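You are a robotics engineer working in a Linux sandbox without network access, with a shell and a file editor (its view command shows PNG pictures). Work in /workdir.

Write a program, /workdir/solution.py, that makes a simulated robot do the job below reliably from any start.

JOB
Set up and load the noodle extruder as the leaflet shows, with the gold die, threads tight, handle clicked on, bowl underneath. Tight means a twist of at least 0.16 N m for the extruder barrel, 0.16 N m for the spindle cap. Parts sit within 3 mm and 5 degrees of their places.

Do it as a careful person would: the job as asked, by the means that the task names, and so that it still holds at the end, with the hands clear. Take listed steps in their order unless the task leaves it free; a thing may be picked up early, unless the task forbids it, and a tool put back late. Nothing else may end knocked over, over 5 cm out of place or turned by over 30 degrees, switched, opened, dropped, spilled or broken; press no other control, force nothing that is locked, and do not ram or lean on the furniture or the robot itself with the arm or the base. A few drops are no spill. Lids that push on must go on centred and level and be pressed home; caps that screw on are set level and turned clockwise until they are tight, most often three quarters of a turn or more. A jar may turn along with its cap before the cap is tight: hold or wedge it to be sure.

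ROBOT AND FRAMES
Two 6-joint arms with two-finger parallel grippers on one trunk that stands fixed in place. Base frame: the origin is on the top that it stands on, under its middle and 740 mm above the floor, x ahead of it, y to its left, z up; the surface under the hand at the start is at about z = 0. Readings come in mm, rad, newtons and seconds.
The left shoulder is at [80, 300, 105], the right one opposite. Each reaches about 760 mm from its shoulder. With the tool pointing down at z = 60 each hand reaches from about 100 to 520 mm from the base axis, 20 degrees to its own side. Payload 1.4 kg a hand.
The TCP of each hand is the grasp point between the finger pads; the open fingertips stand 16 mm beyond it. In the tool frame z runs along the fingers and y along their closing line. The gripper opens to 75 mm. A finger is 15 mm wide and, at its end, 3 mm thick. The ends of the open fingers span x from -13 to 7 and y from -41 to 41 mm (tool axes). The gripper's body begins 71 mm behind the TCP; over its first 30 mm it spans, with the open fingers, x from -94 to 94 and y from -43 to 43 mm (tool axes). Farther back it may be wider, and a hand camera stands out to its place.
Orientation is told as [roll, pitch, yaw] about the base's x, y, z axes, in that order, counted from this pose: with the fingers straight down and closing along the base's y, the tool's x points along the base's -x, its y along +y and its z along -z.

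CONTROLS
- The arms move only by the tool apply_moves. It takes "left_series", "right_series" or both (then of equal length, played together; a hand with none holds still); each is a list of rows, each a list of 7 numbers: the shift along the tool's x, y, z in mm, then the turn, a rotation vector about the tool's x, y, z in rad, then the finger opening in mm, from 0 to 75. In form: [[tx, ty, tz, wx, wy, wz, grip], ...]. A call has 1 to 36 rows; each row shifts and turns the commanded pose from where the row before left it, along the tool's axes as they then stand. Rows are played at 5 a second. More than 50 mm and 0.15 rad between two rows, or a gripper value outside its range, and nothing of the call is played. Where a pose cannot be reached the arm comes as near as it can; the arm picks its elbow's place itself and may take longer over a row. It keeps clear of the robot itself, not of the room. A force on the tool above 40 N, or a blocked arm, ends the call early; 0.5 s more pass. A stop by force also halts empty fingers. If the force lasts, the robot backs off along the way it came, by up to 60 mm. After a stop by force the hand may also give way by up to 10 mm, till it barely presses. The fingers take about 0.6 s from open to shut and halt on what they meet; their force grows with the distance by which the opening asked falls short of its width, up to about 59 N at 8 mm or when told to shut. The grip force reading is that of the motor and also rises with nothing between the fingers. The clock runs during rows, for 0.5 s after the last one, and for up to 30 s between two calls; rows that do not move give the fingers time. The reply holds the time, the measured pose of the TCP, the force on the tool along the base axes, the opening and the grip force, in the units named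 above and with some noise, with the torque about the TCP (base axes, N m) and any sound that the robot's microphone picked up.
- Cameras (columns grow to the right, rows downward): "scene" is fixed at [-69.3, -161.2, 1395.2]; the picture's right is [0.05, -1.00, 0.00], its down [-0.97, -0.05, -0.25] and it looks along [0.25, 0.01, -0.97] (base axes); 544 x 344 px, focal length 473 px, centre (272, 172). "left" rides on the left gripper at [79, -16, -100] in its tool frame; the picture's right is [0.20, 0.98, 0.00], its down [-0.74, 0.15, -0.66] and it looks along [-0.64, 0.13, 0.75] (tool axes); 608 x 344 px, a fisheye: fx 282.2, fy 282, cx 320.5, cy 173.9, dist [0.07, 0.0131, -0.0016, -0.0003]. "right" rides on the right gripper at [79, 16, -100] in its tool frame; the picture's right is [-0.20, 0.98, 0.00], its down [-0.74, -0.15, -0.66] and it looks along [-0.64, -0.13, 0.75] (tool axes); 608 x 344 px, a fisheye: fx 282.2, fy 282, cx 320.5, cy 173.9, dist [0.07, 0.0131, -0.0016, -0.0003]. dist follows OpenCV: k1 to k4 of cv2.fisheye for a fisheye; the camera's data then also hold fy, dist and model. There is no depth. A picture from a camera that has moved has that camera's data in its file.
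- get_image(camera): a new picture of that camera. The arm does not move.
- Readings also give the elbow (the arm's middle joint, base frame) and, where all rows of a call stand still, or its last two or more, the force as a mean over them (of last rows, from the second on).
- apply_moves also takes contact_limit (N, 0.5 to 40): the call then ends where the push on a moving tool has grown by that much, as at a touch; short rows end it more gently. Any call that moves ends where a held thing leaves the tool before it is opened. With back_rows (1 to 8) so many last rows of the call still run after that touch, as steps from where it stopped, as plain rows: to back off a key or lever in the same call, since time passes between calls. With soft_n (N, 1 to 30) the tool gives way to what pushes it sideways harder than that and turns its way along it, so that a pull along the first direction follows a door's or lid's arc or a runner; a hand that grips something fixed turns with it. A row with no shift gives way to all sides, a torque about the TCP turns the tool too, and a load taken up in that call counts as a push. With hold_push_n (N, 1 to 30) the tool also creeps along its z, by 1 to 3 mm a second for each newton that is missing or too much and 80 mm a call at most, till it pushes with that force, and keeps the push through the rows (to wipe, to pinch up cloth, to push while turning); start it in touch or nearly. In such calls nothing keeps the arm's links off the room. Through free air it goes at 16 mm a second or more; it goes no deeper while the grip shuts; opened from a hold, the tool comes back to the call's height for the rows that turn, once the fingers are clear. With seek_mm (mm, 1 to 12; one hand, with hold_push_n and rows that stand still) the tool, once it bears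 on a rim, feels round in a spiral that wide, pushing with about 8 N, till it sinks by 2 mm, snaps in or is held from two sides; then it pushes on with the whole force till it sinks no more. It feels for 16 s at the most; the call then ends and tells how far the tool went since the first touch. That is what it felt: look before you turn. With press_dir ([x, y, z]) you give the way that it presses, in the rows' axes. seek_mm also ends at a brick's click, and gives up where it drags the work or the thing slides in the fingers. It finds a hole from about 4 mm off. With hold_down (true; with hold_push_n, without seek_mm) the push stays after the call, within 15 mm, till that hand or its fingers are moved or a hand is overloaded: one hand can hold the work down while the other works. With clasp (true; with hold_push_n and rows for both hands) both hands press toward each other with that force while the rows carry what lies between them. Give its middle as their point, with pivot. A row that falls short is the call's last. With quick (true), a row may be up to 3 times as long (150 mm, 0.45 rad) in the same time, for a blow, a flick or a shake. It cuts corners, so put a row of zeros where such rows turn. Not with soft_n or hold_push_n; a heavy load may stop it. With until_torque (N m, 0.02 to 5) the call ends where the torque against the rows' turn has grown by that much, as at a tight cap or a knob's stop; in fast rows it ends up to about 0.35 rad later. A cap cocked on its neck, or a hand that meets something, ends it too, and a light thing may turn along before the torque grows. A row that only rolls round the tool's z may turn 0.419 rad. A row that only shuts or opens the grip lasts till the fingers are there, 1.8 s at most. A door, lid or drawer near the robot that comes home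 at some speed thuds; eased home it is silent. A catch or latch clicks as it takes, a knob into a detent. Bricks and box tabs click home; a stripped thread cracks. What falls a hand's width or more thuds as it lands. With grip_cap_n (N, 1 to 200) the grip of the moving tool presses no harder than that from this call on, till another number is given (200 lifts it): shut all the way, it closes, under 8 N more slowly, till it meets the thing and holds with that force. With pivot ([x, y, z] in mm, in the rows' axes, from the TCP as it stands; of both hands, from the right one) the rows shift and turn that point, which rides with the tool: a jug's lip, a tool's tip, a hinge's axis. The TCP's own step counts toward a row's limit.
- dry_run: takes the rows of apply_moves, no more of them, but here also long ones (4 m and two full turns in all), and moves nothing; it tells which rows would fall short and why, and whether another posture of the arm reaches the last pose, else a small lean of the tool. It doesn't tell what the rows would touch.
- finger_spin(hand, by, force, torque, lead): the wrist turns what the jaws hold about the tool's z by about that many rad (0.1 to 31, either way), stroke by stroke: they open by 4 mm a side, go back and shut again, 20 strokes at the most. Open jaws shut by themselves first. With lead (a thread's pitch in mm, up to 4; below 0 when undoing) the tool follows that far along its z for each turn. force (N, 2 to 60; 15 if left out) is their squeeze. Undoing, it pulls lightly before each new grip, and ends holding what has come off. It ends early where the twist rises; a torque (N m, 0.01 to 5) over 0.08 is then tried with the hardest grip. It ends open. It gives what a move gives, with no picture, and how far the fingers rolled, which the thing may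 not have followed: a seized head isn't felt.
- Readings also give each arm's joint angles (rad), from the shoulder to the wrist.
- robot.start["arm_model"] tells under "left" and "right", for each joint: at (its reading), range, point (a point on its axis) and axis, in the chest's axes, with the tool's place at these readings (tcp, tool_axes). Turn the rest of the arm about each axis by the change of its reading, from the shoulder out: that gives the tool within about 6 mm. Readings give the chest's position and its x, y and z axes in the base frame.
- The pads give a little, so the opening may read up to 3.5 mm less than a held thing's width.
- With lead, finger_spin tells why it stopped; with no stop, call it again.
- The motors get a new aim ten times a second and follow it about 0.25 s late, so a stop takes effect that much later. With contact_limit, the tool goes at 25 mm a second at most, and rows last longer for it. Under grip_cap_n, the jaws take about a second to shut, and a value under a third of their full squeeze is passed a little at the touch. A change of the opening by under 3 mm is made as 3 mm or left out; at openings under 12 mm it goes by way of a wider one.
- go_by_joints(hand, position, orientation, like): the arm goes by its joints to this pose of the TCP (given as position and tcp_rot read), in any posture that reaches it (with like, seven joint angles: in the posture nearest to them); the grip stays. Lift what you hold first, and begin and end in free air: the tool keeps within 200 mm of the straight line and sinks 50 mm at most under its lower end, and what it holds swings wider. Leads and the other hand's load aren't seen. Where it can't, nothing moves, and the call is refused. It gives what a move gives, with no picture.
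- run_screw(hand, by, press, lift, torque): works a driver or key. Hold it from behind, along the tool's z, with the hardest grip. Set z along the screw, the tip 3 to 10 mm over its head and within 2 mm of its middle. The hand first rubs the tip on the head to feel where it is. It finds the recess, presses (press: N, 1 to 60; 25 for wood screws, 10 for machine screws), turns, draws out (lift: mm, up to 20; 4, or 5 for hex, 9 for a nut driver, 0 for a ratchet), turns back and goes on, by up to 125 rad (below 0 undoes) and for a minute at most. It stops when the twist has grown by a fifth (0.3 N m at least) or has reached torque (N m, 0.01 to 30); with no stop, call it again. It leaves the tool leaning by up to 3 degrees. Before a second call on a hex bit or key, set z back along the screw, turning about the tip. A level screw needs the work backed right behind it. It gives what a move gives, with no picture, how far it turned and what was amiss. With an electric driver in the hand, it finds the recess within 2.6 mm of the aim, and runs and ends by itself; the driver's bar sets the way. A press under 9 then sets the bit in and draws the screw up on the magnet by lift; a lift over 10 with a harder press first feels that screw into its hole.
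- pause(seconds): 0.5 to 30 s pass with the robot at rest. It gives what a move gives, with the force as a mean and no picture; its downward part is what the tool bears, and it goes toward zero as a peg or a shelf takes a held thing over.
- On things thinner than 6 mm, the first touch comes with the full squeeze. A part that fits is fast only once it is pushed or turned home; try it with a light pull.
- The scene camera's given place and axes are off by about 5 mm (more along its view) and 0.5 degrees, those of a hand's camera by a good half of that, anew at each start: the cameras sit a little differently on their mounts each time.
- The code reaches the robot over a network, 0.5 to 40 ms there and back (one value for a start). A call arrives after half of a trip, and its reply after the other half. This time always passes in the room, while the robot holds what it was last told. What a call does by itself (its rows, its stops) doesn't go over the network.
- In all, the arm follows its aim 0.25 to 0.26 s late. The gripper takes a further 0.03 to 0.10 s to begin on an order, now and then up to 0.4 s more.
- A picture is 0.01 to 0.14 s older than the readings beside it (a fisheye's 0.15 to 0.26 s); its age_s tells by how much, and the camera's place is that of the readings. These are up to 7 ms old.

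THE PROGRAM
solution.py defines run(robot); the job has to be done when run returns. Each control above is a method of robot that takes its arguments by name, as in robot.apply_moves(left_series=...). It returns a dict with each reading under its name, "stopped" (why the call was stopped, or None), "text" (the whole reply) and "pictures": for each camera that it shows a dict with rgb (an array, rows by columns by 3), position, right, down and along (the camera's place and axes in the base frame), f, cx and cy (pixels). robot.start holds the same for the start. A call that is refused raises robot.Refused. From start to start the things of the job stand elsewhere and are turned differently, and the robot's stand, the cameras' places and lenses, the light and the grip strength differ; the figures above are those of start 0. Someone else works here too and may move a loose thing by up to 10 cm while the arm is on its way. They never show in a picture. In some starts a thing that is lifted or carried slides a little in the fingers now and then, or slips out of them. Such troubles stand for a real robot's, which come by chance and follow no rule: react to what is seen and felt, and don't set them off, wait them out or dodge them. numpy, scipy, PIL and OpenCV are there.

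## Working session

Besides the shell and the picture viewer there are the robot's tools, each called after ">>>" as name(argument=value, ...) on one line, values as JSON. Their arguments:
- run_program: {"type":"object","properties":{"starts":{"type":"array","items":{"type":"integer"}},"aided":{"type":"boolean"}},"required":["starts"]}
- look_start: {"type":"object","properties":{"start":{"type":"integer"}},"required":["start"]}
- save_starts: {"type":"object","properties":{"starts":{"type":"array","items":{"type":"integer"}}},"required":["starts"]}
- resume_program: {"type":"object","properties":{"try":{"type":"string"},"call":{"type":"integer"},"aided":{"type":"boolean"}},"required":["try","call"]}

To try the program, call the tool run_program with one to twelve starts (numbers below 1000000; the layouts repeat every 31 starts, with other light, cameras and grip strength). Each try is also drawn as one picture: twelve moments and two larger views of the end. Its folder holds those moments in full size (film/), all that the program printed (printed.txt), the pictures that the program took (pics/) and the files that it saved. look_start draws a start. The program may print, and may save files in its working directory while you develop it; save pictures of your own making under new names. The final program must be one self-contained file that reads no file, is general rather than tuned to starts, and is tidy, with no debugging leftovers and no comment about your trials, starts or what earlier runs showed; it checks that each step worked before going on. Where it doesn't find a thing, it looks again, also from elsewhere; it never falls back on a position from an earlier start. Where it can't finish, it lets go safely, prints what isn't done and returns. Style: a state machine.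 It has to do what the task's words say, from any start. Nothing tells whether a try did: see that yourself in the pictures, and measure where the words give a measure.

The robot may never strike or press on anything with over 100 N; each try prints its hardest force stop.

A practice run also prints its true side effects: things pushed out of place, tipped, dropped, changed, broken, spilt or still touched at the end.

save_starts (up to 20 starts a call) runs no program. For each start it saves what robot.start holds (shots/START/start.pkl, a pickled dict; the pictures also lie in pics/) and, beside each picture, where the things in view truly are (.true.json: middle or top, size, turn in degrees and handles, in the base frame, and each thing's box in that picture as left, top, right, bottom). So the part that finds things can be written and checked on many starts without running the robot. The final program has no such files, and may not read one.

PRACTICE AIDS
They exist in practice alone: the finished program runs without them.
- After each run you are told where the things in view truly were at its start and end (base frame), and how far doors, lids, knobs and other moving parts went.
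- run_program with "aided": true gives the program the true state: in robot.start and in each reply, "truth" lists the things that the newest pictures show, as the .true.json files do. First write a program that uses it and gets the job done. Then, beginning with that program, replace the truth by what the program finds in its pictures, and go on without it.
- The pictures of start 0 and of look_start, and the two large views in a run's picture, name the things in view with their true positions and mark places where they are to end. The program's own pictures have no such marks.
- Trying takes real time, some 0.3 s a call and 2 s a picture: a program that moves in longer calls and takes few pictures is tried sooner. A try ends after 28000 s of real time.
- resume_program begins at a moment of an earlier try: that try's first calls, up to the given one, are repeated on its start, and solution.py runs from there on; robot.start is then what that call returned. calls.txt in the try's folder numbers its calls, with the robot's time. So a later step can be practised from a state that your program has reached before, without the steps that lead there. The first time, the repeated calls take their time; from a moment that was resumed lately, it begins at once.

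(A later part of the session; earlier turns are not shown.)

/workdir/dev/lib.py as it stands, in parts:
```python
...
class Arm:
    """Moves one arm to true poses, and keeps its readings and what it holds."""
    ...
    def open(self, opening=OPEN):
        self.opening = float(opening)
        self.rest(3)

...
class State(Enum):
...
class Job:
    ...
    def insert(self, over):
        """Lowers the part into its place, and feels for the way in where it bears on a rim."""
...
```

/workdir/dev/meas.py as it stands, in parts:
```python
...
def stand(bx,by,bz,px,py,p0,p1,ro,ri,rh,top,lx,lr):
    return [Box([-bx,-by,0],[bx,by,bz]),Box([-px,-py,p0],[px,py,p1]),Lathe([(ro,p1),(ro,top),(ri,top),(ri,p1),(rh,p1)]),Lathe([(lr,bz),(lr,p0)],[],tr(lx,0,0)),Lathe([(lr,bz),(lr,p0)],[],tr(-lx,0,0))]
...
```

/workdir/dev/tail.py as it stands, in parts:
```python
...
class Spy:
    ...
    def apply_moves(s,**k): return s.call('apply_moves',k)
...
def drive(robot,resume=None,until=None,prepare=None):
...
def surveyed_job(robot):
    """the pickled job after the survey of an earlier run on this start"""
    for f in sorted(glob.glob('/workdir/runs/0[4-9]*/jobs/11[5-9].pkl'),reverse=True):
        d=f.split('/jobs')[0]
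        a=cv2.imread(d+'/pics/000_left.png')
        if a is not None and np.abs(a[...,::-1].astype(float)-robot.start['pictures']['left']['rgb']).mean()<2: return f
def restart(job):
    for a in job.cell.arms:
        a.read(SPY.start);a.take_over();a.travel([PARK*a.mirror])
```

>>> run_program(starts=[70,72,73,76,77,79], aided=true)

```text
start 70: the program ran to its end; ended at 125 s after 71 calls; force stops 0; side effects: nx dough is still touched; picture: runs/054_start70/film.png
truly, at the start (base frame, mm): noodle extruder stand middle [290.0, 105.0, 47.0], turned -90.0 degrees; round hole die middle [451.0, 366.0, 11.0], turned -154.0 degrees; buckwheat dough roll middle [303.0, -130.0, 39.0], turned 60.0 degrees; extruder piston middle [240.0, -49.0, 17.0], turned -159.0 degrees; blue noodle bowl middle [414.0, -314.0, 24.0], turned 4.0 degrees; extruder barrel middle [374.0, 251.0, 28.0], turned -110.0 degrees; spindle cap middle [165.0, 537.0, 24.0], turned 169.0 degrees; spindle handle middle [329.0, -209.0, 19.0], turned -86.0 degrees; dough board middle [329.0, -203.0, 4.0], turned -86.0 degrees; extruder parts board middle [280.0, 430.0, 4.0], turned -85.0 degrees; noodle extruder leaflet middle [561.0, 99.0, 133.0], turned -85.0 degrees; purple towel middle [641.0, -340.0, 23.0], its own corners [[645.0, -259.0, 3.0], [530.0, -357.0, 9.0], [741.0, -399.0, 3.0], [609.0, -266.0, 48.0]], 27% lying open; slotted die middle [259.0, 557.0, 19.0], turned -85.0 degrees
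truly, at the end (base frame, mm): noodle extruder stand middle [290.0, 105.0, 47.0], turned -90.0 degrees; round hole die middle [451.0, 366.0, 11.0], turned -154.0 degrees; buckwheat dough roll middle [301.0, -134.0, 69.0], turned 59.0 degrees; extruder piston middle [240.0, -49.0, 17.0], turned -159.0 degrees; blue noodle bowl middle [415.0, -314.0, 24.0], turned 4.0 degrees; extruder barrel middle [374.0, 251.0, 28.0], turned -110.0 degrees; spindle cap middle [165.0, 537.0, 24.0], turned 169.0 degrees; spindle handle middle [329.0, -209.0, 19.0], turned -86.0 degrees; dough board middle [329.0, -203.0, 4.0], turned -86.0 degrees; extruder parts board middle [280.0, 430.0, 4.0], turned -85.0 degrees; slotted die middle [259.0, 557.0, 19.0], turned -85.0 degrees; noodle extruder leaflet middle [561.0, 99.0, 133.0], turned -85.0 degrees; purple towel middle [641.0, -340.0, 23.0], its own corners [[645.0, -259.0, 3.0], [530.0, -357.0, 9.0], [741.0, -399.0, 3.0], [609.0, -266.0, 48.0]], 27% lying open

start 72: the program ran to its end; ended at 147 s after 81 calls; force stops 0; side effects: none; picture: runs/054_start72/film.png
truly, at the start (base frame, mm): noodle extruder stand middle [297.0, 209.0, 47.0], turned -77.0 degrees; round hole die middle [372.0, 571.0, 18.0], turned -31.0 degrees; buckwheat dough roll middle [214.0, 88.0, 19.0], turned -96.0 degrees; extruder piston middle [271.0, -20.0, 20.0], turned 4.0 degrees; blue noodle bowl middle [311.0, -196.0, 26.0], turned -93.0 degrees; extruder barrel middle [123.0, 456.0, 28.0], turned 35.0 degrees; spindle cap middle [372.0, 450.0, 29.0], turned -165.0 degrees; spindle handle middle [322.0, -101.0, 19.0], turned -93.0 degrees; noodle extruder leaflet middle [589.0, 229.0, 133.0], turned -91.0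 degrees; dough board middle [322.0, -95.0, 4.0], turned -93.0 degrees; purple towel middle [641.0, -240.0, 23.0], its own corners [[645.0, -159.0, 3.0], [530.0, -257.0, 9.0], [741.0, -299.0, 3.0], [609.0, -166.0, 48.0]], 27% lying open; extruder parts board middle [300.0, 542.0, 4.0], turned -94.0 degrees; slotted die middle [298.0, 671.0, 19.0], turned -94.0 degrees
truly, at the end (base frame, mm): noodle extruder stand middle [297.0, 209.0, 47.0], turned -77.0 degrees; round hole die middle [372.0, 571.0, 18.0], turned -31.0 degrees; buckwheat dough roll middle [187.0, 103.0, 31.0], turned -124.0 degrees; extruder piston middle [271.0, -20.0, 20.0], turned 4.0 degrees; blue noodle bowl middle [311.0, -196.0, 26.0], turned -93.0 degrees; extruder barrel middle [123.0, 456.0, 28.0], turned 35.0 degrees; spindle cap middle [372.0, 450.0, 29.0], turned -165.0 degrees; spindle handle middle [322.0, -101.0, 19.0], turned -93.0 degrees; dough board middle [322.0, -95.0, 4.0], turned -93.0 degrees; noodle extruder leaflet middle [589.0, 229.0, 133.0], turned -91.0 degrees; extruder parts board middle [300.0, 542.0, 4.0], turned -94.0 degrees

start 73: the program ran to its end; ended at 126 s after 71 calls; force stops 0; side effects: nx dough is still touched; picture: runs/054_start73/film.png
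truly, at the start (base frame, mm): noodle extruder stand middle [207.0, 73.0, 47.0], turned -97.0 degrees; round hole die middle [186.0, 388.0, 17.0], turned 56.0 degrees; buckwheat dough roll middle [128.0, -131.0, 19.0], turned -92.0 degrees; extruder piston middle [293.0, -167.0, 20.0], turned 97.0 degrees; blue noodle bowl middle [245.0, -347.0, 26.0], turned -90.0 degrees; extruder barrel middle [313.0, 393.0, 36.0], turned -79.0 degrees; spindle cap middle [390.0, 114.0, 21.0], turned 120.0 degrees; spindle handle middle [250.0, -251.0, 19.0], turned -90.0 degrees; dough board middle [250.0, -245.0, 4.0], turned -90.0 degrees; extruder parts board middle [256.0, 370.0, 4.0], turned -97.0 degrees; purple towel middle [591.0, -390.0, 23.0], its own corners [[595.0, -309.0, 3.0], [480.0, -407.0, 9.0], [691.0, -449.0, 3.0], [559.0, -316.0, 48.0]], 27% lying open; slotted die middle [262.0, 498.0, 19.0], turned -97.0 degrees; noodle extruder leaflet middle [515.0, 35.0, 133.0], turned -103.0 degrees; noodle press thickness dial middle [798.0, 390.0, 150.0], turned to 0.0 degrees (shut 0.0, open 100.0)
truly, at the end (base frame, mm): noodle extruder stand middle [207.0, 73.0, 47.0], turned -97.0 degrees; round hole die middle [186.0, 388.0, 17.0], turned 56.0 degrees; buckwheat dough roll middle [128.0, -129.0, 38.0], turned -87.0 degrees; blue noodle bowl middle [245.0, -347.0, 26.0], turned -90.0 degrees; extruder barrel middle [313.0, 393.0, 36.0], turned -79.0 degrees; spindle cap middle [390.0, 114.0, 21.0], turned 120.0 degrees; spindle handle middle [250.0, -251.0, 19.0], turned -90.0 degrees; dough board middle [250.0, -245.0, 4.0], turned -90.0 degrees; extruder parts board middle [256.0, 370.0, 4.0], turned -97.0 degrees; slotted die middle [262.0, 498.0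, 19.0], turned -97.0 degrees; noodle extruder leaflet middle [515.0, 35.0, 133.0], turned -103.0 degrees
truly, parts that move: noodle press thickness dial turns from 0 (shut) to 100 (open) degrees: 0 at the start, 0 to 0 on the way, 0 at the end

start 76: the program ran to its end; ended at 130 s after 74 calls; force stops 0; side effects: nx dough broken; picture: runs/054_start76/film.png
truly, at the start (base frame, mm): noodle extruder stand middle [274.0, 45.0, 47.0], turned -97.0 degrees; round hole die middle [216.0, 301.0, 19.0], turned -102.0 degrees; buckwheat dough roll middle [301.0, -99.0, 39.0], turned -81.0 degrees; extruder piston middle [196.0, -122.0, 20.0], turned -173.0 degrees; blue noodle bowl middle [245.0, -347.0, 26.0], turned -90.0 degrees; extruder barrel middle [240.0, 205.0, 33.0], turned 13.0 degrees; spindle cap middle [170.0, 416.0, 24.0], turned -36.0 degrees; spindle handle middle [250.0, -251.0, 19.0], turned -90.0 degrees; dough board middle [250.0, -245.0, 4.0], turned -90.0 degrees; extruder parts board middle [243.0, 360.0, 4.0], turned -102.0 degrees; purple towel middle [591.0, -390.0, 23.0], its own corners [[595.0, -309.0, 3.0], [480.0, -407.0, 9.0], [691.0, -449.0, 3.0], [559.0, -316.0, 48.0]], 27% lying open; slotted die middle [260.0, 487.0, 19.0], turned -102.0 degrees; noodle extruder leaflet middle [542.0, 45.0, 133.0], turned -78.0 degrees; noodle press thickness dial middle [798.0, 390.0, 150.0], turned to 0.0 degrees (shut 0.0, open 100.0)
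truly, at the end (base frame, mm): noodle extruder stand middle [274.0, 45.0, 47.0], turned -97.0 degrees; round hole die middle [216.0, 301.0, 19.0], turned -102.0 degrees; buckwheat dough roll middle [300.0, -99.0, 39.0], turned -81.0 degrees; extruder piston middle [196.0, -122.0, 20.0], turned -173.0 degrees; blue noodle bowl middle [245.0, -347.0, 26.0], turned -90.0 degrees; extruder barrel middle [240.0, 205.0, 33.0], turned 13.0 degrees; spindle cap middle [170.0, 416.0, 24.0], turned -36.0 degrees; spindle handle middle [250.0, -251.0, 19.0], turned -90.0 degrees; dough board middle [250.0, -245.0, 4.0], turned -90.0 degrees; extruder parts board middle [243.0, 360.0, 4.0], turned -102.0 degrees; slotted die middle [260.0, 487.0, 19.0], turned -102.0 degrees; noodle extruder leaflet middle [542.0, 45.0, 133.0], turned -78.0 degrees; purple towel middle [591.0, -390.0, 23.0], its own corners [[595.0, -309.0, 3.0], [480.0, -407.0, 9.0], [691.0, -449.0, 3.0], [559.0, -316.0, 48.0]], 27% lying open
truly, parts that move: noodle press thickness dial turns from 0 (shut) to 100 (open) degrees: 0 at the start, 0 to 0 on the way, 0 at the end

start 77: the program ran to its end; ended at 152 s after 83 calls; force stops 0; side effects: nx dough is still touched; picture: runs/054_start77/film.png
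truly, at the start (base frame, mm): noodle extruder stand middle [262.0, 2.0, 47.0], turned -77.0 degrees; round hole die middle [261.0, 214.0, 19.0], turned 177.0 degrees; buckwheat dough roll middle [345.0, -197.0, 39.0], turned 49.0 degrees; extruder piston middle [241.0, -231.0, 20.0], turned -99.0 degrees; blue noodle bowl middle [295.0, -397.0, 26.0], turned -90.0 degrees; extruder barrel middle [433.0, 386.0, 28.0], turned -125.0 degrees; spindle cap middle [399.0, 273.0, 37.0], turned 94.0 degrees; spindle handle middle [300.0, -301.0, 19.0], turned -90.0 degrees; extruder parts board middle [328.0, 315.0, 4.0], turned -92.0 degrees; dough board middle [300.0, -295.0, 4.0], turned -90.0 degrees; slotted die middle [322.0, 443.0, 19.0], turned -92.0 degrees; purple towel middle [641.0, -440.0, 23.0], its own corners [[645.0, -359.0, 3.0], [530.0, -457.0, 9.0], [741.0, -499.0, 3.0], [609.0, -366.0, 48.0]], 27% lying open; noodle extruder leaflet middle [562.0, -14.0, 133.0], turned -86.0 degrees
truly, at the end (base frame, mm): noodle extruder stand middle [262.0, 2.0, 47.0], turned -77.0 degrees; round hole die middle [261.0, 214.0, 19.0], turned 177.0 degrees; buckwheat dough roll middle [264.0, -2.0, 224.0], turned 117.0 degrees; extruder piston middle [241.0, -231.0, 20.0], turned -99.0 degrees; blue noodle bowl middle [295.0, -397.0, 26.0], turned -90.0 degrees; extruder barrel middle [433.0, 386.0, 28.0], turned -125.0 degrees; spindle cap middle [399.0, 273.0, 37.0], turned 94.0 degrees; spindle handle middle [300.0, -301.0, 19.0], turned -90.0 degrees; extruder parts board middle [328.0, 315.0, 4.0], turned -92.0 degrees; noodle extruder leaflet middle [562.0, -14.0, 133.0], turned -86.0 degrees; dough board middle [300.0, -295.0, 4.0], turned -90.0 degrees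; slotted die middle [322.0, 443.0, 19.0], turned -92.0 degrees

start 79: the program ran to its end; ended at 22 s after 11 calls; force stops 0; side effects: none; picture: runs/054_start79/film.png
truly, at the start (base frame, mm): noodle extruder stand middle [290.0, 205.0, 47.0], turned -90.0 degrees; round hole die middle [389.0, 437.0, 19.0], turned -25.0 degrees; buckwheat dough roll middle [356.0, -42.0, 39.0], turned -31.0 degrees; extruder piston middle [116.0, -89.0, 12.0], turned -172.0 degrees; blue noodle bowl middle [314.0, -198.0, 26.0], turned -87.0 degrees; extruder barrel middle [383.0, 52.0, 32.0], turned 48.0 degrees; spindle cap middle [290.0, 393.0, 37.0], turned -76.0 degrees; spindle handle middle [314.0, -102.0, 19.0], turned -87.0 degrees; noodle extruder leaflet middle [549.0, 196.0, 133.0], turned -89.0 degrees; dough board middle [314.0, -96.0, 4.0], turned -87.0 degrees; purple towel middle [641.0, -240.0, 23.0], its own corners [[645.0, -159.0, 3.0], [530.0, -257.0, 9.0], [741.0, -299.0, 3.0], [609.0, -166.0, 48.0]], 27% lying open; extruder parts board middle [330.0, 539.0, 4.0], turned -80.0 degrees; slotted die middle [298.0, 663.0, 19.0], turned -80.0 degrees
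truly, at the end (base frame, mm): noodle extruder stand middle [290.0, 205.0, 47.0], turned -90.0 degrees; round hole die middle [389.0, 437.0, 19.0], turned -25.0 degrees; buckwheat dough roll middle [297.0, -18.0, 39.0], turned -34.0 degrees; extruder piston middle [116.0, -89.0, 12.0], turned -172.0 degrees; blue noodle bowl middle [314.0, -198.0, 26.0], turned -87.0 degrees; extruder barrel middle [383.0, 53.0, 32.0], turned 49.0 degrees; spindle cap middle [290.0, 393.0, 37.0], turned -76.0 degrees; spindle handle middle [314.0, -102.0, 19.0], turned -87.0 degrees; dough board middle [314.0, -96.0, 4.0], turned -87.0 degrees; noodle extruder leaflet middle [549.0, 196.0, 133.0], turned -89.0 degrees; purple towel middle [641.0, -240.0, 23.0], its own corners [[645.0, -159.0, 3.0], [530.0, -257.0, 9.0], [741.0, -299.0, 3.0], [609.0, -166.0, 48.0]], 27% lying open
```

```bash
cd /workdir; for s in 70 72 73 76 77 79; do echo "--- $s"; grep -E "after" runs/054_start$s/out.txt | awk '{printf "%s/%s ",$3,$4}'; echo; grep -vE "after|fit#|TEXT|settled|CLOSE" runs/054_start$s/out.txt | grep -v "shut" | cut -c1-130 | tail -22; done
```

```text
--- 70
36.2/0.7 36.1/0.2 36.2/0.4 36.2/0.8 36.1/0.9 36.1/0.9 36.1/0.8 36.2/0.4 36.1/0.8 35.2/0.8 
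[121] == PICK dough t=12 real=0 cpu=1
[122]   plan right lean 45 relay False
[185]   STOP stopped in row 8 (right hand): the held thing left the tool; the commanded pose is now the measured one [-0.02, -0.04
PICK: stopped in row 8 (right hand): the held thing left the tool; the commanded pose is now the measured one
[186] == RECOVER dough t=124 real=120 cpu=1
[188] == CARRY dough t=125 real=121 cpu=1
[188] END ['dough', 'piston', 'cap', 'handle', 'bowl'] t=125 real=121
--- 72
36.2/0.8 31.6/3.8 34.8/1.3 35.2/1.7 31.6/4.1 31.6/4.3 36.0/1.6 36.2/1.6 36.2/1.6 36.2/0.5 
[121] == PICK dough t=12 real=0 cpu=1
[122]   plan left lean 60 relay False
[137]   STOP stopped in row 1 (left hand): the held thing left the tool; the commanded pose is now the measured one [-0.04, -0.01,
[154]   STOP stopped in row 2 (left hand): the held thing left the tool; the commanded pose is now the measured one [-0.03, 0.02, 
[160]   STOP stopped in row 1 (left hand): the held thing left the tool; the commanded pose is now the measured one [-0.02, -0.03,
[190]    hold [-10.5  -0.   54.5] 89 36.2 0.6
[190] == CARRY dough t=130 real=117 cpu=3
[195]   STOP stopped in row 8 (left hand): the held thing left the tool; the commanded pose is now the measured one [-0.03, -0.06,
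CARRY: stopped in row 8 (left hand): the held thing left the tool; the commanded pose is now the measured one
[196] == RECOVER dough t=145 real=137 cpu=5
[198] == FIND dough t=146 real=138 cpu=5
[198] END ['dough', 'piston', 'cap', 'handle', 'bowl'] t=146 real=138
--- 73
32.5/3.2 34.8/1.7 35.1/1.4 36.0/1.4 36.0/0.3 36.0/0.8 36.0/0.7 36.0/0.3 36.0/1.1 36.0/0.4 
[121] == PICK dough t=11 real=0 cpu=1
[122]   plan right lean 75 relay False
[132]   STOP stopped in row 2 (right hand): the held thing left the tool; the commanded pose is now the measured one [0.02, 0.03, 
[185]   STOP stopped in row 5 (right hand): the held thing left the tool; the commanded pose is now the measured one [0.02, 0.04, 
PICK: stopped in row 5 (right hand): the held thing left the tool; the commanded pose is now the measured one
[186] == RECOVER dough t=124 real=106 cpu=1
[188] == CARRY dough t=126 real=108 cpu=1
[188] END ['dough', 'piston', 'cap', 'handle', 'bowl'] t=126 real=108
--- 76
31.7/4.2 34.8/1.1 35.0/0.9 35.3/1.1 32.6/2.4 33.6/0.6 31.7/1.5 33.1/0.6 31.9/0.9 32.6/0.4 
[121] == PICK dough t=11 real=0 cpu=1
[122]   plan right lean 45 relay False
[131]   STOP stopped in row 1 (right hand): the held thing left the tool; the commanded pose is now the measured one [-0.01, -0.02
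[152]   STOP stopped in row 1 (right hand): the held thing left the tool; the commanded pose is now the measured one [-0.02, -0.04
[159]   STOP stopped in row 2 (right hand): the held thing left the tool; the commanded pose is now the measured one [-0.01, 0.07,
[170]   STOP stopped in row 1 (right hand): the held thing left the tool; the commanded pose is now the measured one [-0.03, -0.04
PICK: the fingers did not close on the dough
[187] == RECOVER dough t=124 real=129 cpu=1
[191] == PICK dough t=130 real=134 cpu=1
[191] END ['dough', 'piston', 'cap', 'handle', 'bowl'] t=130 real=134
--- 77
36.0/0.2 36.0/0.3 36.0/1.1 36.0/1.0 36.0/0.8 36.0/0.6 35.3/1.1 36.0/1.0 36.0/0.9 36.0/0.6 / 
    self.gauge()
    ~~~~~~~~~~^^
  File "/workdir/dev/lib.py", line 1753, in gauge
    self.stand.pose = self.fit_closely(stand, held, [own, *others], [arm.hand])
                      ~~~~~~~~~~~~~~~~^^^^^^^^^^^^^^^^^^^^^^^^^^^^^^^^^^^^^^^^^
  File "/workdir/dev/tail.py", line 49, in g
  File "/workdir/dev/lib.py", line 1765, in fit_closely
    fit_edges([top, part], [(1, 0.1), self.spread(2, 4)], views, [0] + [1] * (len(views) - 1),
    ~~~~~~~~~^^^^^^^^^^^^^^^^^^^^^^^^^^^^^^^^^^^^^^^^^^^^^^^^^^^^^^^^^^^^^^^^^^^^^^^^^^^^^^^^^
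              (3, 2.5, 2, 1.5, 1.5), blockers + [rest] * bool(rest.shapes))
              ^^^^^^^^^^^^^^^^^^^^^^^^^^^^^^^^^^^^^^^^^^^^^^^^^^^^^^^^^^^^^
  File "/workdir/dev/lib.py", line 770, in fit_edges
    points, pixels, normals = visible_edges(view, part, others, 3 if reach < 4 else 4)
                              ~~~~~~~~~~~~~^^^^^^^^^^^^^^^^^^^^^^^^^^^^^^^^^^^^^^^^^^^
  File "/workdir/dev/lib.py", line 723, in visible_edges
    points, along = part.edges(view.eye, spacing * norm(part.middle - view.eye) / view.focal[0])
                    ~~~~~~~~~~^^^^^^^^^^^^^^^^^^^^^^^^^^^^^^^^^^^^^^^^^^^^^^^^^^^^^^^^^^^^^^^^^^
  File "/workdir/dev/lib.py", line 650, in edges
    points, along = map(np.vstack, zip(*(shape.edges(own_eye, step) for shape in self.shapes)))
    ^^^^^^^^^^^^^
ValueError: not enough values to unpack (expected 2, got 0)
[200] END ['dough', 'piston', 'cap', 'handle', 'bowl'] t=152 real=163
--- 79

[121] == PICK dough t=11 real=0 cpu=0
[122]   plan left lean 45 relay False
PICK: the dough is not where it was
[126] == RECOVER dough t=21 real=10 cpu=1
[128] == FIND dough t=22 real=11 cpu=1
[128] END ['dough', 'piston', 'cap', 'handle', 'bowl'] t=22 real=11
```

```bash
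cd /workdir; cat > dev/dough_exp.py <<'F'
import sys;sys.path.insert(0,'/workdir/dev')
import tail
from tail import *
def experiment(robot,procs,reps):
    def prep(job,state):
        restart(job);job.steps=job.steps[2:]
        def shut(a,force,opening=0):
            rng=np.random.default_rng(1)
            def go(w,n=1,**k):
                r=robot.apply_moves(**{a.name+'_series':[[0]*6+[float(w)]]*n},**k);return r[a.name+'_grip_width'],r[a.name+'_grip_force'],bool(r['stopped'])
            for cap,closing in procs:
                for rep in range(reps):
                    go(rng.uniform(50,56),5,grip_cap_n=cap)
                    x=go(closing,1,grip_cap_n=cap);y=go(closing,4);z=go(closing,4);print('G',cap,closing,*x,*y,*z)
                    if z[0]+1.2*(z[1]+y[1])/2<35.2:
                        go(52,6);x=go(32.5,1,grip_cap_n=3);y=go(32.5,4);z=go(32.5,4)
                        if z[0]+1.2*z[1]<34.8: print('BROKEN',cap,closing,rep,z);raise SystemExit
            go(60,3);raise SystemExit
        Arm.shut=shut
        return State.PICK
    try: drive(robot,surveyed_job(robot),lambda job,state:job.setbacks>3,prep)
    except SystemExit: sys.stdout.flush()
F
cat > dev/dough_sum.py <<'F'
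import sys,glob,numpy as np,collections
for f in sorted(glob.glob(f'/workdir/runs/{sys.argv[1]}_*/out.txt')):
    D=collections.defaultdict(list)
    for l in open(f):
        t=l.split()
        if t[:1]==['G']: D[t[1],t[2]].append([float(eval(x)) for x in t[3:]])
        if t[:1]==['BROKEN']: print(f[-15:-8],l.strip(),D[t[1],t[2]][-1])
    for k,v in D.items():
        v=np.array(v);print(f[-15:-8],k,len(v),'w',np.percentile(v[:,6],[0,10,50,90,100]).round(1),'F',np.percentile(v[:,7],[0,10,50,100]).round(1),'peak',v[:,[1,4]].max(),'stops',v[:,[2,5,8]].sum(0))
F
cat > solution.py <<'F'
import sys;sys.path.insert(0,'/workdir/dev')
from dough_exp import experiment
def run(robot): experiment(robot,[(3,34.7),(2.3,34),(2,31.5)],50)
F
```

```text
(no output)
```

>>> run_program(starts=[70,72,73,76,81])

```text
start 70: the program ran to its end; ended at 133 s after 67 calls; force stops 0; side effects: nx dough broken; picture: runs/055_start70/film.png
truly, at the start (base frame, mm): noodle extruder stand middle [290.0, 105.0, 47.0], turned -90.0 degrees; round hole die middle [451.0, 366.0, 11.0], turned -154.0 degrees; buckwheat dough roll middle [303.0, -130.0, 39.0], turned 60.0 degrees; extruder piston middle [240.0, -49.0, 17.0], turned -159.0 degrees; blue noodle bowl middle [414.0, -314.0, 24.0], turned 4.0 degrees; extruder barrel middle [374.0, 251.0, 28.0], turned -110.0 degrees; spindle cap middle [165.0, 537.0, 24.0], turned 169.0 degrees; spindle handle middle [329.0, -209.0, 19.0], turned -86.0 degrees; dough board middle [329.0, -203.0, 4.0], turned -86.0 degrees; extruder parts board middle [280.0, 430.0, 4.0], turned -85.0 degrees; noodle extruder leaflet middle [561.0, 99.0, 133.0], turned -85.0 degrees; purple towel middle [641.0, -340.0, 23.0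], its own corners [[645.0, -259.0, 3.0], [530.0, -357.0, 9.0], [741.0, -399.0, 3.0], [609.0, -266.0, 48.0]], 27% lying open; slotted die middle [259.0, 557.0, 19.0], turned -85.0 degrees
truly, at the end (base frame, mm): noodle extruder stand middle [290.0, 105.0, 47.0], turned -90.0 degrees; round hole die middle [451.0, 366.0, 11.0], turned -154.0 degrees; buckwheat dough roll middle [342.0, -95.0, 39.0], turned 60.0 degrees; extruder piston middle [240.0, -49.0, 17.0], turned -159.0 degrees; blue noodle bowl middle [415.0, -314.0, 24.0], turned 4.0 degrees; extruder barrel middle [374.0, 251.0, 28.0], turned -110.0 degrees; spindle handle middle [329.0, -209.0, 19.0], turned -86.0 degrees; dough board middle [329.0, -203.0, 4.0], turned -86.0 degrees; extruder parts board middle [280.0, 430.0, 4.0], turned -85.0 degrees; noodle extruder leaflet middle [561.0, 99.0, 133.0], turned -85.0 degrees; purple towel middle [641.0, -340.0, 23.0], its own corners [[645.0, -259.0, 3.0], [530.0, -357.0, 9.0], [741.0, -399.0, 3.0], [609.0, -266.0, 48.0]], 27% lying open

start 72: the program ran to its end; ended at 349 s after 226 calls; force stops 0; side effects: nx dough broken; nx dough is still touched; picture: runs/055_start72/film.png
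truly, at the start (base frame, mm): noodle extruder stand middle [297.0, 209.0, 47.0], turned -77.0 degrees; round hole die middle [372.0, 571.0, 18.0], turned -31.0 degrees; buckwheat dough roll middle [214.0, 88.0, 19.0], turned -96.0 degrees; extruder piston middle [271.0, -20.0, 20.0], turned 4.0 degrees; blue noodle bowl middle [311.0, -196.0, 26.0], turned -93.0 degrees; extruder barrel middle [123.0, 456.0, 28.0], turned 35.0 degrees; spindle cap middle [372.0, 450.0, 29.0], turned -165.0 degrees; spindle handle middle [322.0, -101.0, 19.0], turned -93.0 degrees; noodle extruder leaflet middle [589.0, 229.0, 133.0], turned -91.0 degrees; dough board middle [322.0, -95.0, 4.0], turned -93.0 degrees; purple towel middle [641.0, -240.0, 23.0], its own corners [[645.0, -159.0, 3.0], [530.0, -257.0, 9.0], [741.0, -299.0, 3.0], [609.0, -166.0, 48.0]], 27% lying open; extruder parts board middle [300.0, 542.0, 4.0], turned -94.0 degrees; slotted die middle [298.0, 671.0, 19.0], turned -94.0 degrees
truly, at the end (base frame, mm): noodle extruder stand middle [297.0, 209.0, 47.0], turned -77.0 degrees; round hole die middle [372.0, 571.0, 18.0], turned -31.0 degrees; buckwheat dough roll middle [218.0, 89.0, 19.0], turned -96.0 degrees; extruder piston middle [271.0, -20.0, 20.0], turned 4.0 degrees; blue noodle bowl middle [311.0, -196.0, 26.0], turned -93.0 degrees; extruder barrel middle [123.0, 456.0, 28.0], turned 35.0 degrees; spindle cap middle [372.0, 450.0, 29.0], turned -165.0 degrees; spindle handle middle [322.0, -101.0, 19.0], turned -93.0 degrees; dough board middle [322.0, -95.0, 4.0], turned -93.0 degrees; noodle extruder leaflet middle [589.0, 229.0, 133.0], turned -91.0 degrees; purple towel middle [641.0, -240.0, 23.0], its own corners [[645.0, -159.0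, 3.0], [530.0, -257.0, 9.0], [741.0, -299.0, 3.0], [609.0, -166.0, 48.0]], 27% lying open

start 73: the program ran to its end; ended at 38 s after 21 calls; force stops 0; side effects: nx dough broken; nx dough is still touched; picture: runs/055_start73/film.png
truly, at the start (base frame, mm): noodle extruder stand middle [207.0, 73.0, 47.0], turned -97.0 degrees; round hole die middle [186.0, 388.0, 17.0], turned 56.0 degrees; buckwheat dough roll middle [128.0, -131.0, 19.0], turned -92.0 degrees; extruder piston middle [293.0, -167.0, 20.0], turned 97.0 degrees; blue noodle bowl middle [245.0, -347.0, 26.0], turned -90.0 degrees; extruder barrel middle [313.0, 393.0, 36.0], turned -79.0 degrees; spindle cap middle [390.0, 114.0, 21.0], turned 120.0 degrees; spindle handle middle [250.0, -251.0, 19.0], turned -90.0 degrees; dough board middle [250.0, -245.0, 4.0], turned -90.0 degrees; extruder parts board middle [256.0, 370.0, 4.0], turned -97.0 degrees; purple towel middle [591.0, -390.0, 23.0], its own corners [[595.0, -309.0, 3.0], [480.0, -407.0, 9.0], [691.0, -449.0, 3.0], [559.0, -316.0, 48.0]], 27% lying open; slotted die middle [262.0, 498.0, 19.0], turned -97.0 degrees; noodle extruder leaflet middle [515.0, 35.0, 133.0], turned -103.0 degrees; noodle press thickness dial middle [798.0, 390.0, 150.0], turned to 0.0 degrees (shut 0.0, open 100.0)
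truly, at the end (base frame, mm): noodle extruder stand middle [207.0, 73.0, 47.0], turned -97.0 degrees; round hole die middle [186.0, 388.0, 17.0], turned 56.0 degrees; buckwheat dough roll middle [127.0, -130.0, 19.0], turned -91.0 degrees; blue noodle bowl middle [245.0, -347.0, 26.0], turned -90.0 degrees; extruder barrel middle [313.0, 393.0, 36.0], turned -79.0 degrees; spindle cap middle [390.0, 114.0, 21.0], turned 120.0 degrees; spindle handle middle [250.0, -251.0, 19.0], turned -90.0 degrees; dough board middle [250.0, -245.0, 4.0], turned -90.0 degrees; extruder parts board middle [256.0, 370.0, 4.0], turned -97.0 degrees; slotted die middle [262.0, 498.0, 19.0], turned -97.0 degrees; noodle extruder leaflet middle [515.0, 35.0, 133.0], turned -103.0 degrees
truly, parts that move: noodle press thickness dial turns from 0 (shut) to 100 (open) degrees: 0 at the start, 0 to 0 on the way, 0 at the end

start 76: the program ran to its end; ended at 80 s after 49 calls; force stops 0; side effects: nx dough broken; nx dough is still touched; picture: runs/055_start76/film.png
truly, at the start (base frame, mm): noodle extruder stand middle [274.0, 45.0, 47.0], turned -97.0 degrees; round hole die middle [216.0, 301.0, 19.0], turned -102.0 degrees; buckwheat dough roll middle [301.0, -99.0, 39.0], turned -81.0 degrees; extruder piston middle [196.0, -122.0, 20.0], turned -173.0 degrees; blue noodle bowl middle [245.0, -347.0, 26.0], turned -90.0 degrees; extruder barrel middle [240.0, 205.0, 33.0], turned 13.0 degrees; spindle cap middle [170.0, 416.0, 24.0], turned -36.0 degrees; spindle handle middle [250.0, -251.0, 19.0], turned -90.0 degrees; dough board middle [250.0, -245.0, 4.0], turned -90.0 degrees; extruder parts board middle [243.0, 360.0, 4.0], turned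 -102.0 degrees; purple towel middle [591.0, -390.0, 23.0], its own corners [[595.0, -309.0, 3.0], [480.0, -407.0, 9.0], [691.0, -449.0, 3.0], [559.0, -316.0, 48.0]], 27% lying open; slotted die middle [260.0, 487.0, 19.0], turned -102.0 degrees; noodle extruder leaflet middle [542.0, 45.0, 133.0], turned -78.0 degrees; noodle press thickness dial middle [798.0, 390.0, 150.0], turned to 0.0 degrees (shut 0.0, open 100.0)
truly, at the end (base frame, mm): noodle extruder stand middle [274.0, 45.0, 47.0], turned -97.0 degrees; round hole die middle [216.0, 301.0, 19.0], turned -102.0 degrees; buckwheat dough roll middle [300.0, -99.0, 39.0], turned -81.0 degrees; extruder piston middle [196.0, -122.0, 20.0], turned -173.0 degrees; blue noodle bowl middle [245.0, -347.0, 26.0], turned -90.0 degrees; extruder barrel middle [240.0, 205.0, 33.0], turned 13.0 degrees; spindle cap middle [170.0, 416.0, 24.0], turned -36.0 degrees; spindle handle middle [250.0, -251.0, 19.0], turned -90.0 degrees; dough board middle [250.0, -245.0, 4.0], turned -90.0 degrees; extruder parts board middle [243.0, 360.0, 4.0], turned -102.0 degrees; slotted die middle [260.0, 487.0, 19.0], turned -102.0 degrees; noodle extruder leaflet middle [542.0, 45.0, 133.0], turned -78.0 degrees; purple towel middle [591.0, -390.0, 23.0], its own corners [[595.0, -309.0, 3.0], [480.0, -407.0, 9.0], [691.0, -449.0, 3.0], [559.0, -316.0, 48.0]], 27% lying open
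truly, parts that move: noodle press thickness dial turns from 0 (shut) to 100 (open) degrees: 0 at the start, 0 to 0 on the way, 0 at the end

start 81: the program ran to its end; ended at 11 s after 4 calls; force stops 0; side effects: none; picture: runs/055_start81/film.png
truly, at the start (base frame, mm): noodle extruder stand middle [314.0, 212.0, 47.0], turned -86.0 degrees; round hole die middle [90.0, 532.0, 11.0], turned 56.0 degrees; buckwheat dough roll middle [340.0, 0.0, 39.0], turned 60.0 degrees; extruder piston middle [90.0, 58.0, 12.0], turned -59.0 degrees; blue noodle bowl middle [387.0, -218.0, 23.0], turned 165.0 degrees; extruder barrel middle [381.0, 409.0, 33.0], turned -26.0 degrees; spindle cap middle [483.0, 553.0, 21.0], turned -62.0 degrees; spindle handle middle [300.0, -101.0, 19.0], turned -90.0 degrees; noodle extruder leaflet middle [546.0, 180.0, 133.0], turned -88.0 degrees; dough board middle [300.0, -95.0, 4.0], turned -90.0 degrees; extruder parts board middle [321.0, 529.0, 4.0], turned -94.0 degrees; purple towel middle [641.0, -240.0, 23.0], its own corners [[645.0, -159.0, 3.0], [530.0, -257.0, 9.0], [741.0, -299.0, 3.0], [609.0, -166.0, 48.0]], 27% lying open; slotted die middle [320.0, 657.0, 19.0], turned -94.0 degrees
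truly, at the end (base frame, mm): noodle extruder stand middle [314.0, 212.0, 47.0], turned -86.0 degrees; round hole die middle [90.0, 532.0, 11.0], turned 56.0 degrees; buckwheat dough roll middle [340.0, 0.0, 39.0], turned 60.0 degrees; extruder piston middle [90.0, 58.0, 12.0], turned -59.0 degrees; blue noodle bowl middle [387.0, -218.0, 23.0], turned 165.0 degrees; extruder barrel middle [381.0, 409.0, 33.0], turned -26.0 degrees; spindle cap middle [483.0, 553.0, 21.0], turned -62.0 degrees; spindle handle middle [300.0, -101.0, 19.0], turned -90.0 degrees; extruder parts board middle [321.0, 529.0, 4.0], turned -94.0 degrees; noodle extruder leaflet middle [546.0, 180.0, 133.0], turned -88.0 degrees; dough board middle [300.0, -95.0, 4.0], turned -90.0 degrees; slotted die middle [320.0, 657.0, 19.0], turned -94.0 degrees; purple towel middle [641.0, -240.0, 23.0], its own corners [[645.0, -159.0, 3.0], [530.0, -257.0, 9.0], [741.0, -299.0, 3.0], [609.0, -166.0, 48.0]], 27% lying open
```

```bash
cd /workdir; python3 dev/dough_sum.py 055
```

```text
start70 BROKEN 3 34.7 4 (32.9, 0.0, False) [33.2, 1.8, 0.0, 33.1, 1.1, 0.0, 33.1, 1.0, 0.0]
start70 ('3', '34.7') 5 w [33.1 33.2 33.6 34.4 34.8] F [0.  0.2 1.  2.5] peak 6.9 stops [1. 2. 0.]
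start72 BROKEN 2.3 34 0 (32.4, 1.5, False) [33.2, 1.2, 0.0, 33.2, 0.9, 0.0, 33.2, 1.1, 0.0]
start72 ('3', '34.7') 50 w [33.2 33.8 34.8 35.6 35.8] F [0.  0.  1.6 2.9] peak 2.9 stops [0. 1. 0.]
start72 ('2.3', '34') 1 w [33.2 33.2 33.2 33.2 33.2] F [1.1 1.1 1.1 1.1] peak 1.2 stops [0. 0. 0.]
start73 BROKEN 3 34.7 0 (32.2, 0.1, False) [31.0, 5.4, 1.0, 35.1, 0.0, 0.0, 35.1, 0.0, 0.0]
start73 ('3', '34.7') 1 w [35.1 35.1 35.1 35.1 35.1] F [0. 0. 0. 0.] peak 5.4 stops [1. 0. 0.]
start76 BROKEN 3 34.7 7 (32.9, 1.1, False) [34.6, 0.4, 0.0, 34.6, 0.0, 0.0, 34.6, 0.5, 0.0]
start76 ('3', '34.7') 8 w [33.6 33.6 34.3 35.  35.8] F [0.  0.1 1.6 2.7] peak 6.5 stops [0. 1. 1.]
```

```bash
cd /workdir; cat > dev/dough_exp.py <<'F'
import sys;sys.path.insert(0,'/workdir/dev')
import tail
from tail import *
def experiment(robot,procs,reps):
    def prep(job,state):
        restart(job);job.steps=job.steps[2:]
        def shut(a,force,opening=0):
            rng=np.random.default_rng(int(job.stand.pose[0,3]*1000))
            def go(w,n=1,**k):
                r=robot.apply_moves(**{a.name+'_series':[[0]*6+[float(w)]]*n},**k);return r[a.name+'_grip_width'],r[a.name+'_grip_force'],int(bool(r['stopped'])),r['time']
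            for rep in range(reps):
                cap,closing,pre=procs(rng)
                go(75,2);p=go(pre,3,grip_cap_n=200)
                x=go(closing,1,grip_cap_n=cap);y=go(closing,4);z=go(closing,4);print('G',cap,closing,pre,p[0],round(x[3]-p[3],1),*x[:3],*y[:3],*z[:3])
                if z[0]+1.2*(z[1]+y[1])/2<34.6 and z[0]+1.2*z[1]<35: print('BROKEN');raise SystemExit
            go(60,3);raise SystemExit
        Arm.shut=shut
        return State.PICK
    try: drive(robot,surveyed_job(robot),lambda job,state:job.setbacks>3,prep)
    except SystemExit: sys.stdout.flush()
F
cat > solution.py <<'F'
import sys;sys.path.insert(0,'/workdir/dev')
from dough_exp import experiment
def run(robot): experiment(robot,lambda r:(r.choice([2,2.4]).item(),0,round(r.uniform(54,55.5),1)),80)
F
```

```text
(no output)
```

>>> run_program(starts=[72,73,76,77], aided=true)

```text
start 72: the program ran to its end; ended at 249 s after 164 calls; force stops 0; side effects: nx dough is still touched; picture: runs/056_start72/film.png
truly, at the start (base frame, mm): noodle extruder stand middle [297.0, 209.0, 47.0], turned -77.0 degrees; round hole die middle [372.0, 571.0, 18.0], turned -31.0 degrees; buckwheat dough roll middle [214.0, 88.0, 19.0], turned -96.0 degrees; extruder piston middle [271.0, -20.0, 20.0], turned 4.0 degrees; blue noodle bowl middle [311.0, -196.0, 26.0], turned -93.0 degrees; extruder barrel middle [123.0, 456.0, 28.0], turned 35.0 degrees; spindle cap middle [372.0, 450.0, 29.0], turned -165.0 degrees; spindle handle middle [322.0, -101.0, 19.0], turned -93.0 degrees; noodle extruder leaflet middle [589.0, 229.0, 133.0], turned -91.0 degrees; dough board middle [322.0, -95.0, 4.0], turned -93.0 degrees; purple towel middle [641.0, -240.0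, 23.0], its own corners [[645.0, -159.0, 3.0], [530.0, -257.0, 9.0], [741.0, -299.0, 3.0], [609.0, -166.0, 48.0]], 27% lying open; extruder parts board middle [300.0, 542.0, 4.0], turned -94.0 degrees; slotted die middle [298.0, 671.0, 19.0], turned -94.0 degrees
truly, at the end (base frame, mm): noodle extruder stand middle [297.0, 209.0, 47.0], turned -77.0 degrees; round hole die middle [372.0, 571.0, 18.0], turned -31.0 degrees; buckwheat dough roll middle [224.0, 89.0, 19.0], turned -96.0 degrees; extruder piston middle [271.0, -20.0, 20.0], turned 4.0 degrees; blue noodle bowl middle [311.0, -196.0, 26.0], turned -93.0 degrees; extruder barrel middle [123.0, 456.0, 28.0], turned 35.0 degrees; spindle cap middle [372.0, 450.0, 29.0], turned -165.0 degrees; spindle handle middle [322.0, -101.0, 19.0], turned -93.0 degrees; dough board middle [322.0, -95.0, 4.0], turned -93.0 degrees; noodle extruder leaflet middle [589.0, 229.0, 133.0], turned -91.0 degrees; purple towel middle [641.0, -240.0, 23.0], its own corners [[645.0, -159.0, 3.0], [530.0, -257.0, 9.0], [741.0, -299.0, 3.0], [609.0, -166.0, 48.0]], 27% lying open

start 73: the program ran to its end; ended at 426 s after 288 calls; force stops 0; side effects: nx dough broken; nx dough is still touched; picture: runs/056_start73/film.png
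truly, at the start (base frame, mm): noodle extruder stand middle [207.0, 73.0, 47.0], turned -97.0 degrees; round hole die middle [186.0, 388.0, 17.0], turned 56.0 degrees; buckwheat dough roll middle [128.0, -131.0, 19.0], turned -92.0 degrees; extruder piston middle [293.0, -167.0, 20.0], turned 97.0 degrees; blue noodle bowl middle [245.0, -347.0, 26.0], turned -90.0 degrees; extruder barrel middle [313.0, 393.0, 36.0], turned -79.0 degrees; spindle cap middle [390.0, 114.0, 21.0], turned 120.0 degrees; spindle handle middle [250.0, -251.0, 19.0], turned -90.0 degrees; dough board middle [250.0, -245.0, 4.0], turned -90.0 degrees; extruder parts board middle [256.0, 370.0, 4.0], turned -97.0 degrees; purple towel middle [591.0, -390.0, 23.0], its own corners [[595.0, -309.0, 3.0], [480.0, -407.0, 9.0], [691.0, -449.0, 3.0], [559.0, -316.0, 48.0]], 27% lying open; slotted die middle [262.0, 498.0, 19.0], turned -97.0 degrees; noodle extruder leaflet middle [515.0, 35.0, 133.0], turned -103.0 degrees; noodle press thickness dial middle [798.0, 390.0, 150.0], turned to 0.0 degrees (shut 0.0, open 100.0)
truly, at the end (base frame, mm): noodle extruder stand middle [207.0, 73.0, 47.0], turned -97.0 degrees; round hole die middle [186.0, 388.0, 17.0], turned 56.0 degrees; buckwheat dough roll middle [115.0, -133.0, 19.0], turned -86.0 degrees; blue noodle bowl middle [245.0, -347.0, 26.0], turned -90.0 degrees; extruder barrel middle [313.0, 393.0, 36.0], turned -79.0 degrees; spindle cap middle [390.0, 114.0, 21.0], turned 120.0 degrees; spindle handle middle [250.0, -251.0, 19.0], turned -90.0 degrees; dough board middle [250.0, -245.0, 4.0], turned -90.0 degrees; extruder parts board middle [256.0, 370.0, 4.0], turned -97.0 degrees; slotted die middle [262.0, 498.0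, 19.0], turned -97.0 degrees; noodle extruder leaflet middle [515.0, 35.0, 133.0], turned -103.0 degrees
truly, parts that move: noodle press thickness dial turns from 0 (shut) to 100 (open) degrees: 0 at the start, 0 to 0 on the way, 0 at the end

start 76: the program ran to its end; ended at 424 s after 288 calls; force stops 0; side effects: nx dough broken; nx dough is still touched; picture: runs/056_start76/film.png
truly, at the start (base frame, mm): noodle extruder stand middle [274.0, 45.0, 47.0], turned -97.0 degrees; round hole die middle [216.0, 301.0, 19.0], turned -102.0 degrees; buckwheat dough roll middle [301.0, -99.0, 39.0], turned -81.0 degrees; extruder piston middle [196.0, -122.0, 20.0], turned -173.0 degrees; blue noodle bowl middle [245.0, -347.0, 26.0], turned -90.0 degrees; extruder barrel middle [240.0, 205.0, 33.0], turned 13.0 degrees; spindle cap middle [170.0, 416.0, 24.0], turned -36.0 degrees; spindle handle middle [250.0, -251.0, 19.0], turned -90.0 degrees; dough board middle [250.0, -245.0, 4.0], turned -90.0 degrees; extruder parts board middle [243.0, 360.0, 4.0], turned -102.0 degrees; purple towel middle [591.0, -390.0, 23.0], its own corners [[595.0, -309.0, 3.0], [480.0, -407.0, 9.0], [691.0, -449.0, 3.0], [559.0, -316.0, 48.0]], 27% lying open; slotted die middle [260.0, 487.0, 19.0], turned -102.0 degrees; noodle extruder leaflet middle [542.0, 45.0, 133.0], turned -78.0 degrees; noodle press thickness dial middle [798.0, 390.0, 150.0], turned to 0.0 degrees (shut 0.0, open 100.0)
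truly, at the end (base frame, mm): noodle extruder stand middle [274.0, 45.0, 47.0], turned -97.0 degrees; round hole die middle [216.0, 301.0, 19.0], turned -102.0 degrees; buckwheat dough roll middle [299.0, -96.0, 39.0], turned -81.0 degrees; extruder piston middle [196.0, -122.0, 20.0], turned -173.0 degrees; blue noodle bowl middle [245.0, -347.0, 26.0], turned -90.0 degrees; extruder barrel middle [240.0, 205.0, 33.0], turned 13.0 degrees; spindle cap middle [170.0, 416.0, 24.0], turned -36.0 degrees; spindle handle middle [250.0, -251.0, 19.0], turned -90.0 degrees; dough board middle [250.0, -245.0, 4.0], turned -90.0 degrees; extruder parts board middle [243.0, 360.0, 4.0], turned -102.0 degrees; slotted die middle [260.0, 487.0, 19.0], turned -102.0 degrees; noodle extruder leaflet middle [542.0, 45.0, 133.0], turned -78.0 degrees; purple towel middle [591.0, -390.0, 23.0], its own corners [[595.0, -309.0, 3.0], [480.0, -407.0, 9.0], [691.0, -449.0, 3.0], [559.0, -316.0, 48.0]], 27% lying open
truly, parts that move: noodle press thickness dial turns from 0 (shut) to 100 (open) degrees: 0 at the start, 0 to 0 on the way, 0 at the end

start 77: the program ran to its end; ended at 199 s after 133 calls; force stops 0; side effects: nx dough broken; nx dough is still touched; picture: runs/056_start77/film.png
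truly, at the start (base frame, mm): noodle extruder stand middle [262.0, 2.0, 47.0], turned -77.0 degrees; round hole die middle [261.0, 214.0, 19.0], turned 177.0 degrees; buckwheat dough roll middle [345.0, -197.0, 39.0], turned 49.0 degrees; extruder piston middle [241.0, -231.0, 20.0], turned -99.0 degrees; blue noodle bowl middle [295.0, -397.0, 26.0], turned -90.0 degrees; extruder barrel middle [433.0, 386.0, 28.0], turned -125.0 degrees; spindle cap middle [399.0, 273.0, 37.0], turned 94.0 degrees; spindle handle middle [300.0, -301.0, 19.0], turned -90.0 degrees; extruder parts board middle [328.0, 315.0, 4.0], turned -92.0 degrees; dough board middle [300.0, -295.0, 4.0], turned -90.0 degrees; slotted die middle [322.0, 443.0, 19.0], turned -92.0 degrees; purple towel middle [641.0, -440.0, 23.0], its own corners [[645.0, -359.0, 3.0], [530.0, -457.0, 9.0], [741.0, -499.0, 3.0], [609.0, -366.0, 48.0]], 27% lying open; noodle extruder leaflet middle [562.0, -14.0, 133.0], turned -86.0 degrees
truly, at the end (base frame, mm): noodle extruder stand middle [262.0, 2.0, 47.0], turned -77.0 degrees; round hole die middle [261.0, 214.0, 19.0], turned 177.0 degrees; buckwheat dough roll middle [346.0, -199.0, 39.0], turned 49.0 degrees; extruder piston middle [241.0, -231.0, 20.0], turned -99.0 degrees; blue noodle bowl middle [295.0, -397.0, 26.0], turned -90.0 degrees; extruder barrel middle [433.0, 386.0, 28.0], turned -125.0 degrees; spindle cap middle [399.0, 273.0, 37.0], turned 94.0 degrees; spindle handle middle [300.0, -301.0, 19.0], turned -90.0 degrees; dough board middle [300.0, -295.0, 4.0], turned -90.0 degrees; extruder parts board middle [328.0, 315.0, 4.0], turned -92.0 degrees; slotted die middle [322.0, 443.0, 19.0], turned -92.0 degrees; noodle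 extruder leaflet middle [562.0, -14.0, 133.0], turned -86.0 degrees; purple towel middle [641.0, -440.0, 23.0], its own corners [[645.0, -359.0, 3.0], [530.0, -457.0, 9.0], [741.0, -499.0, 3.0], [609.0, -366.0, 48.0]], 27% lying open
```

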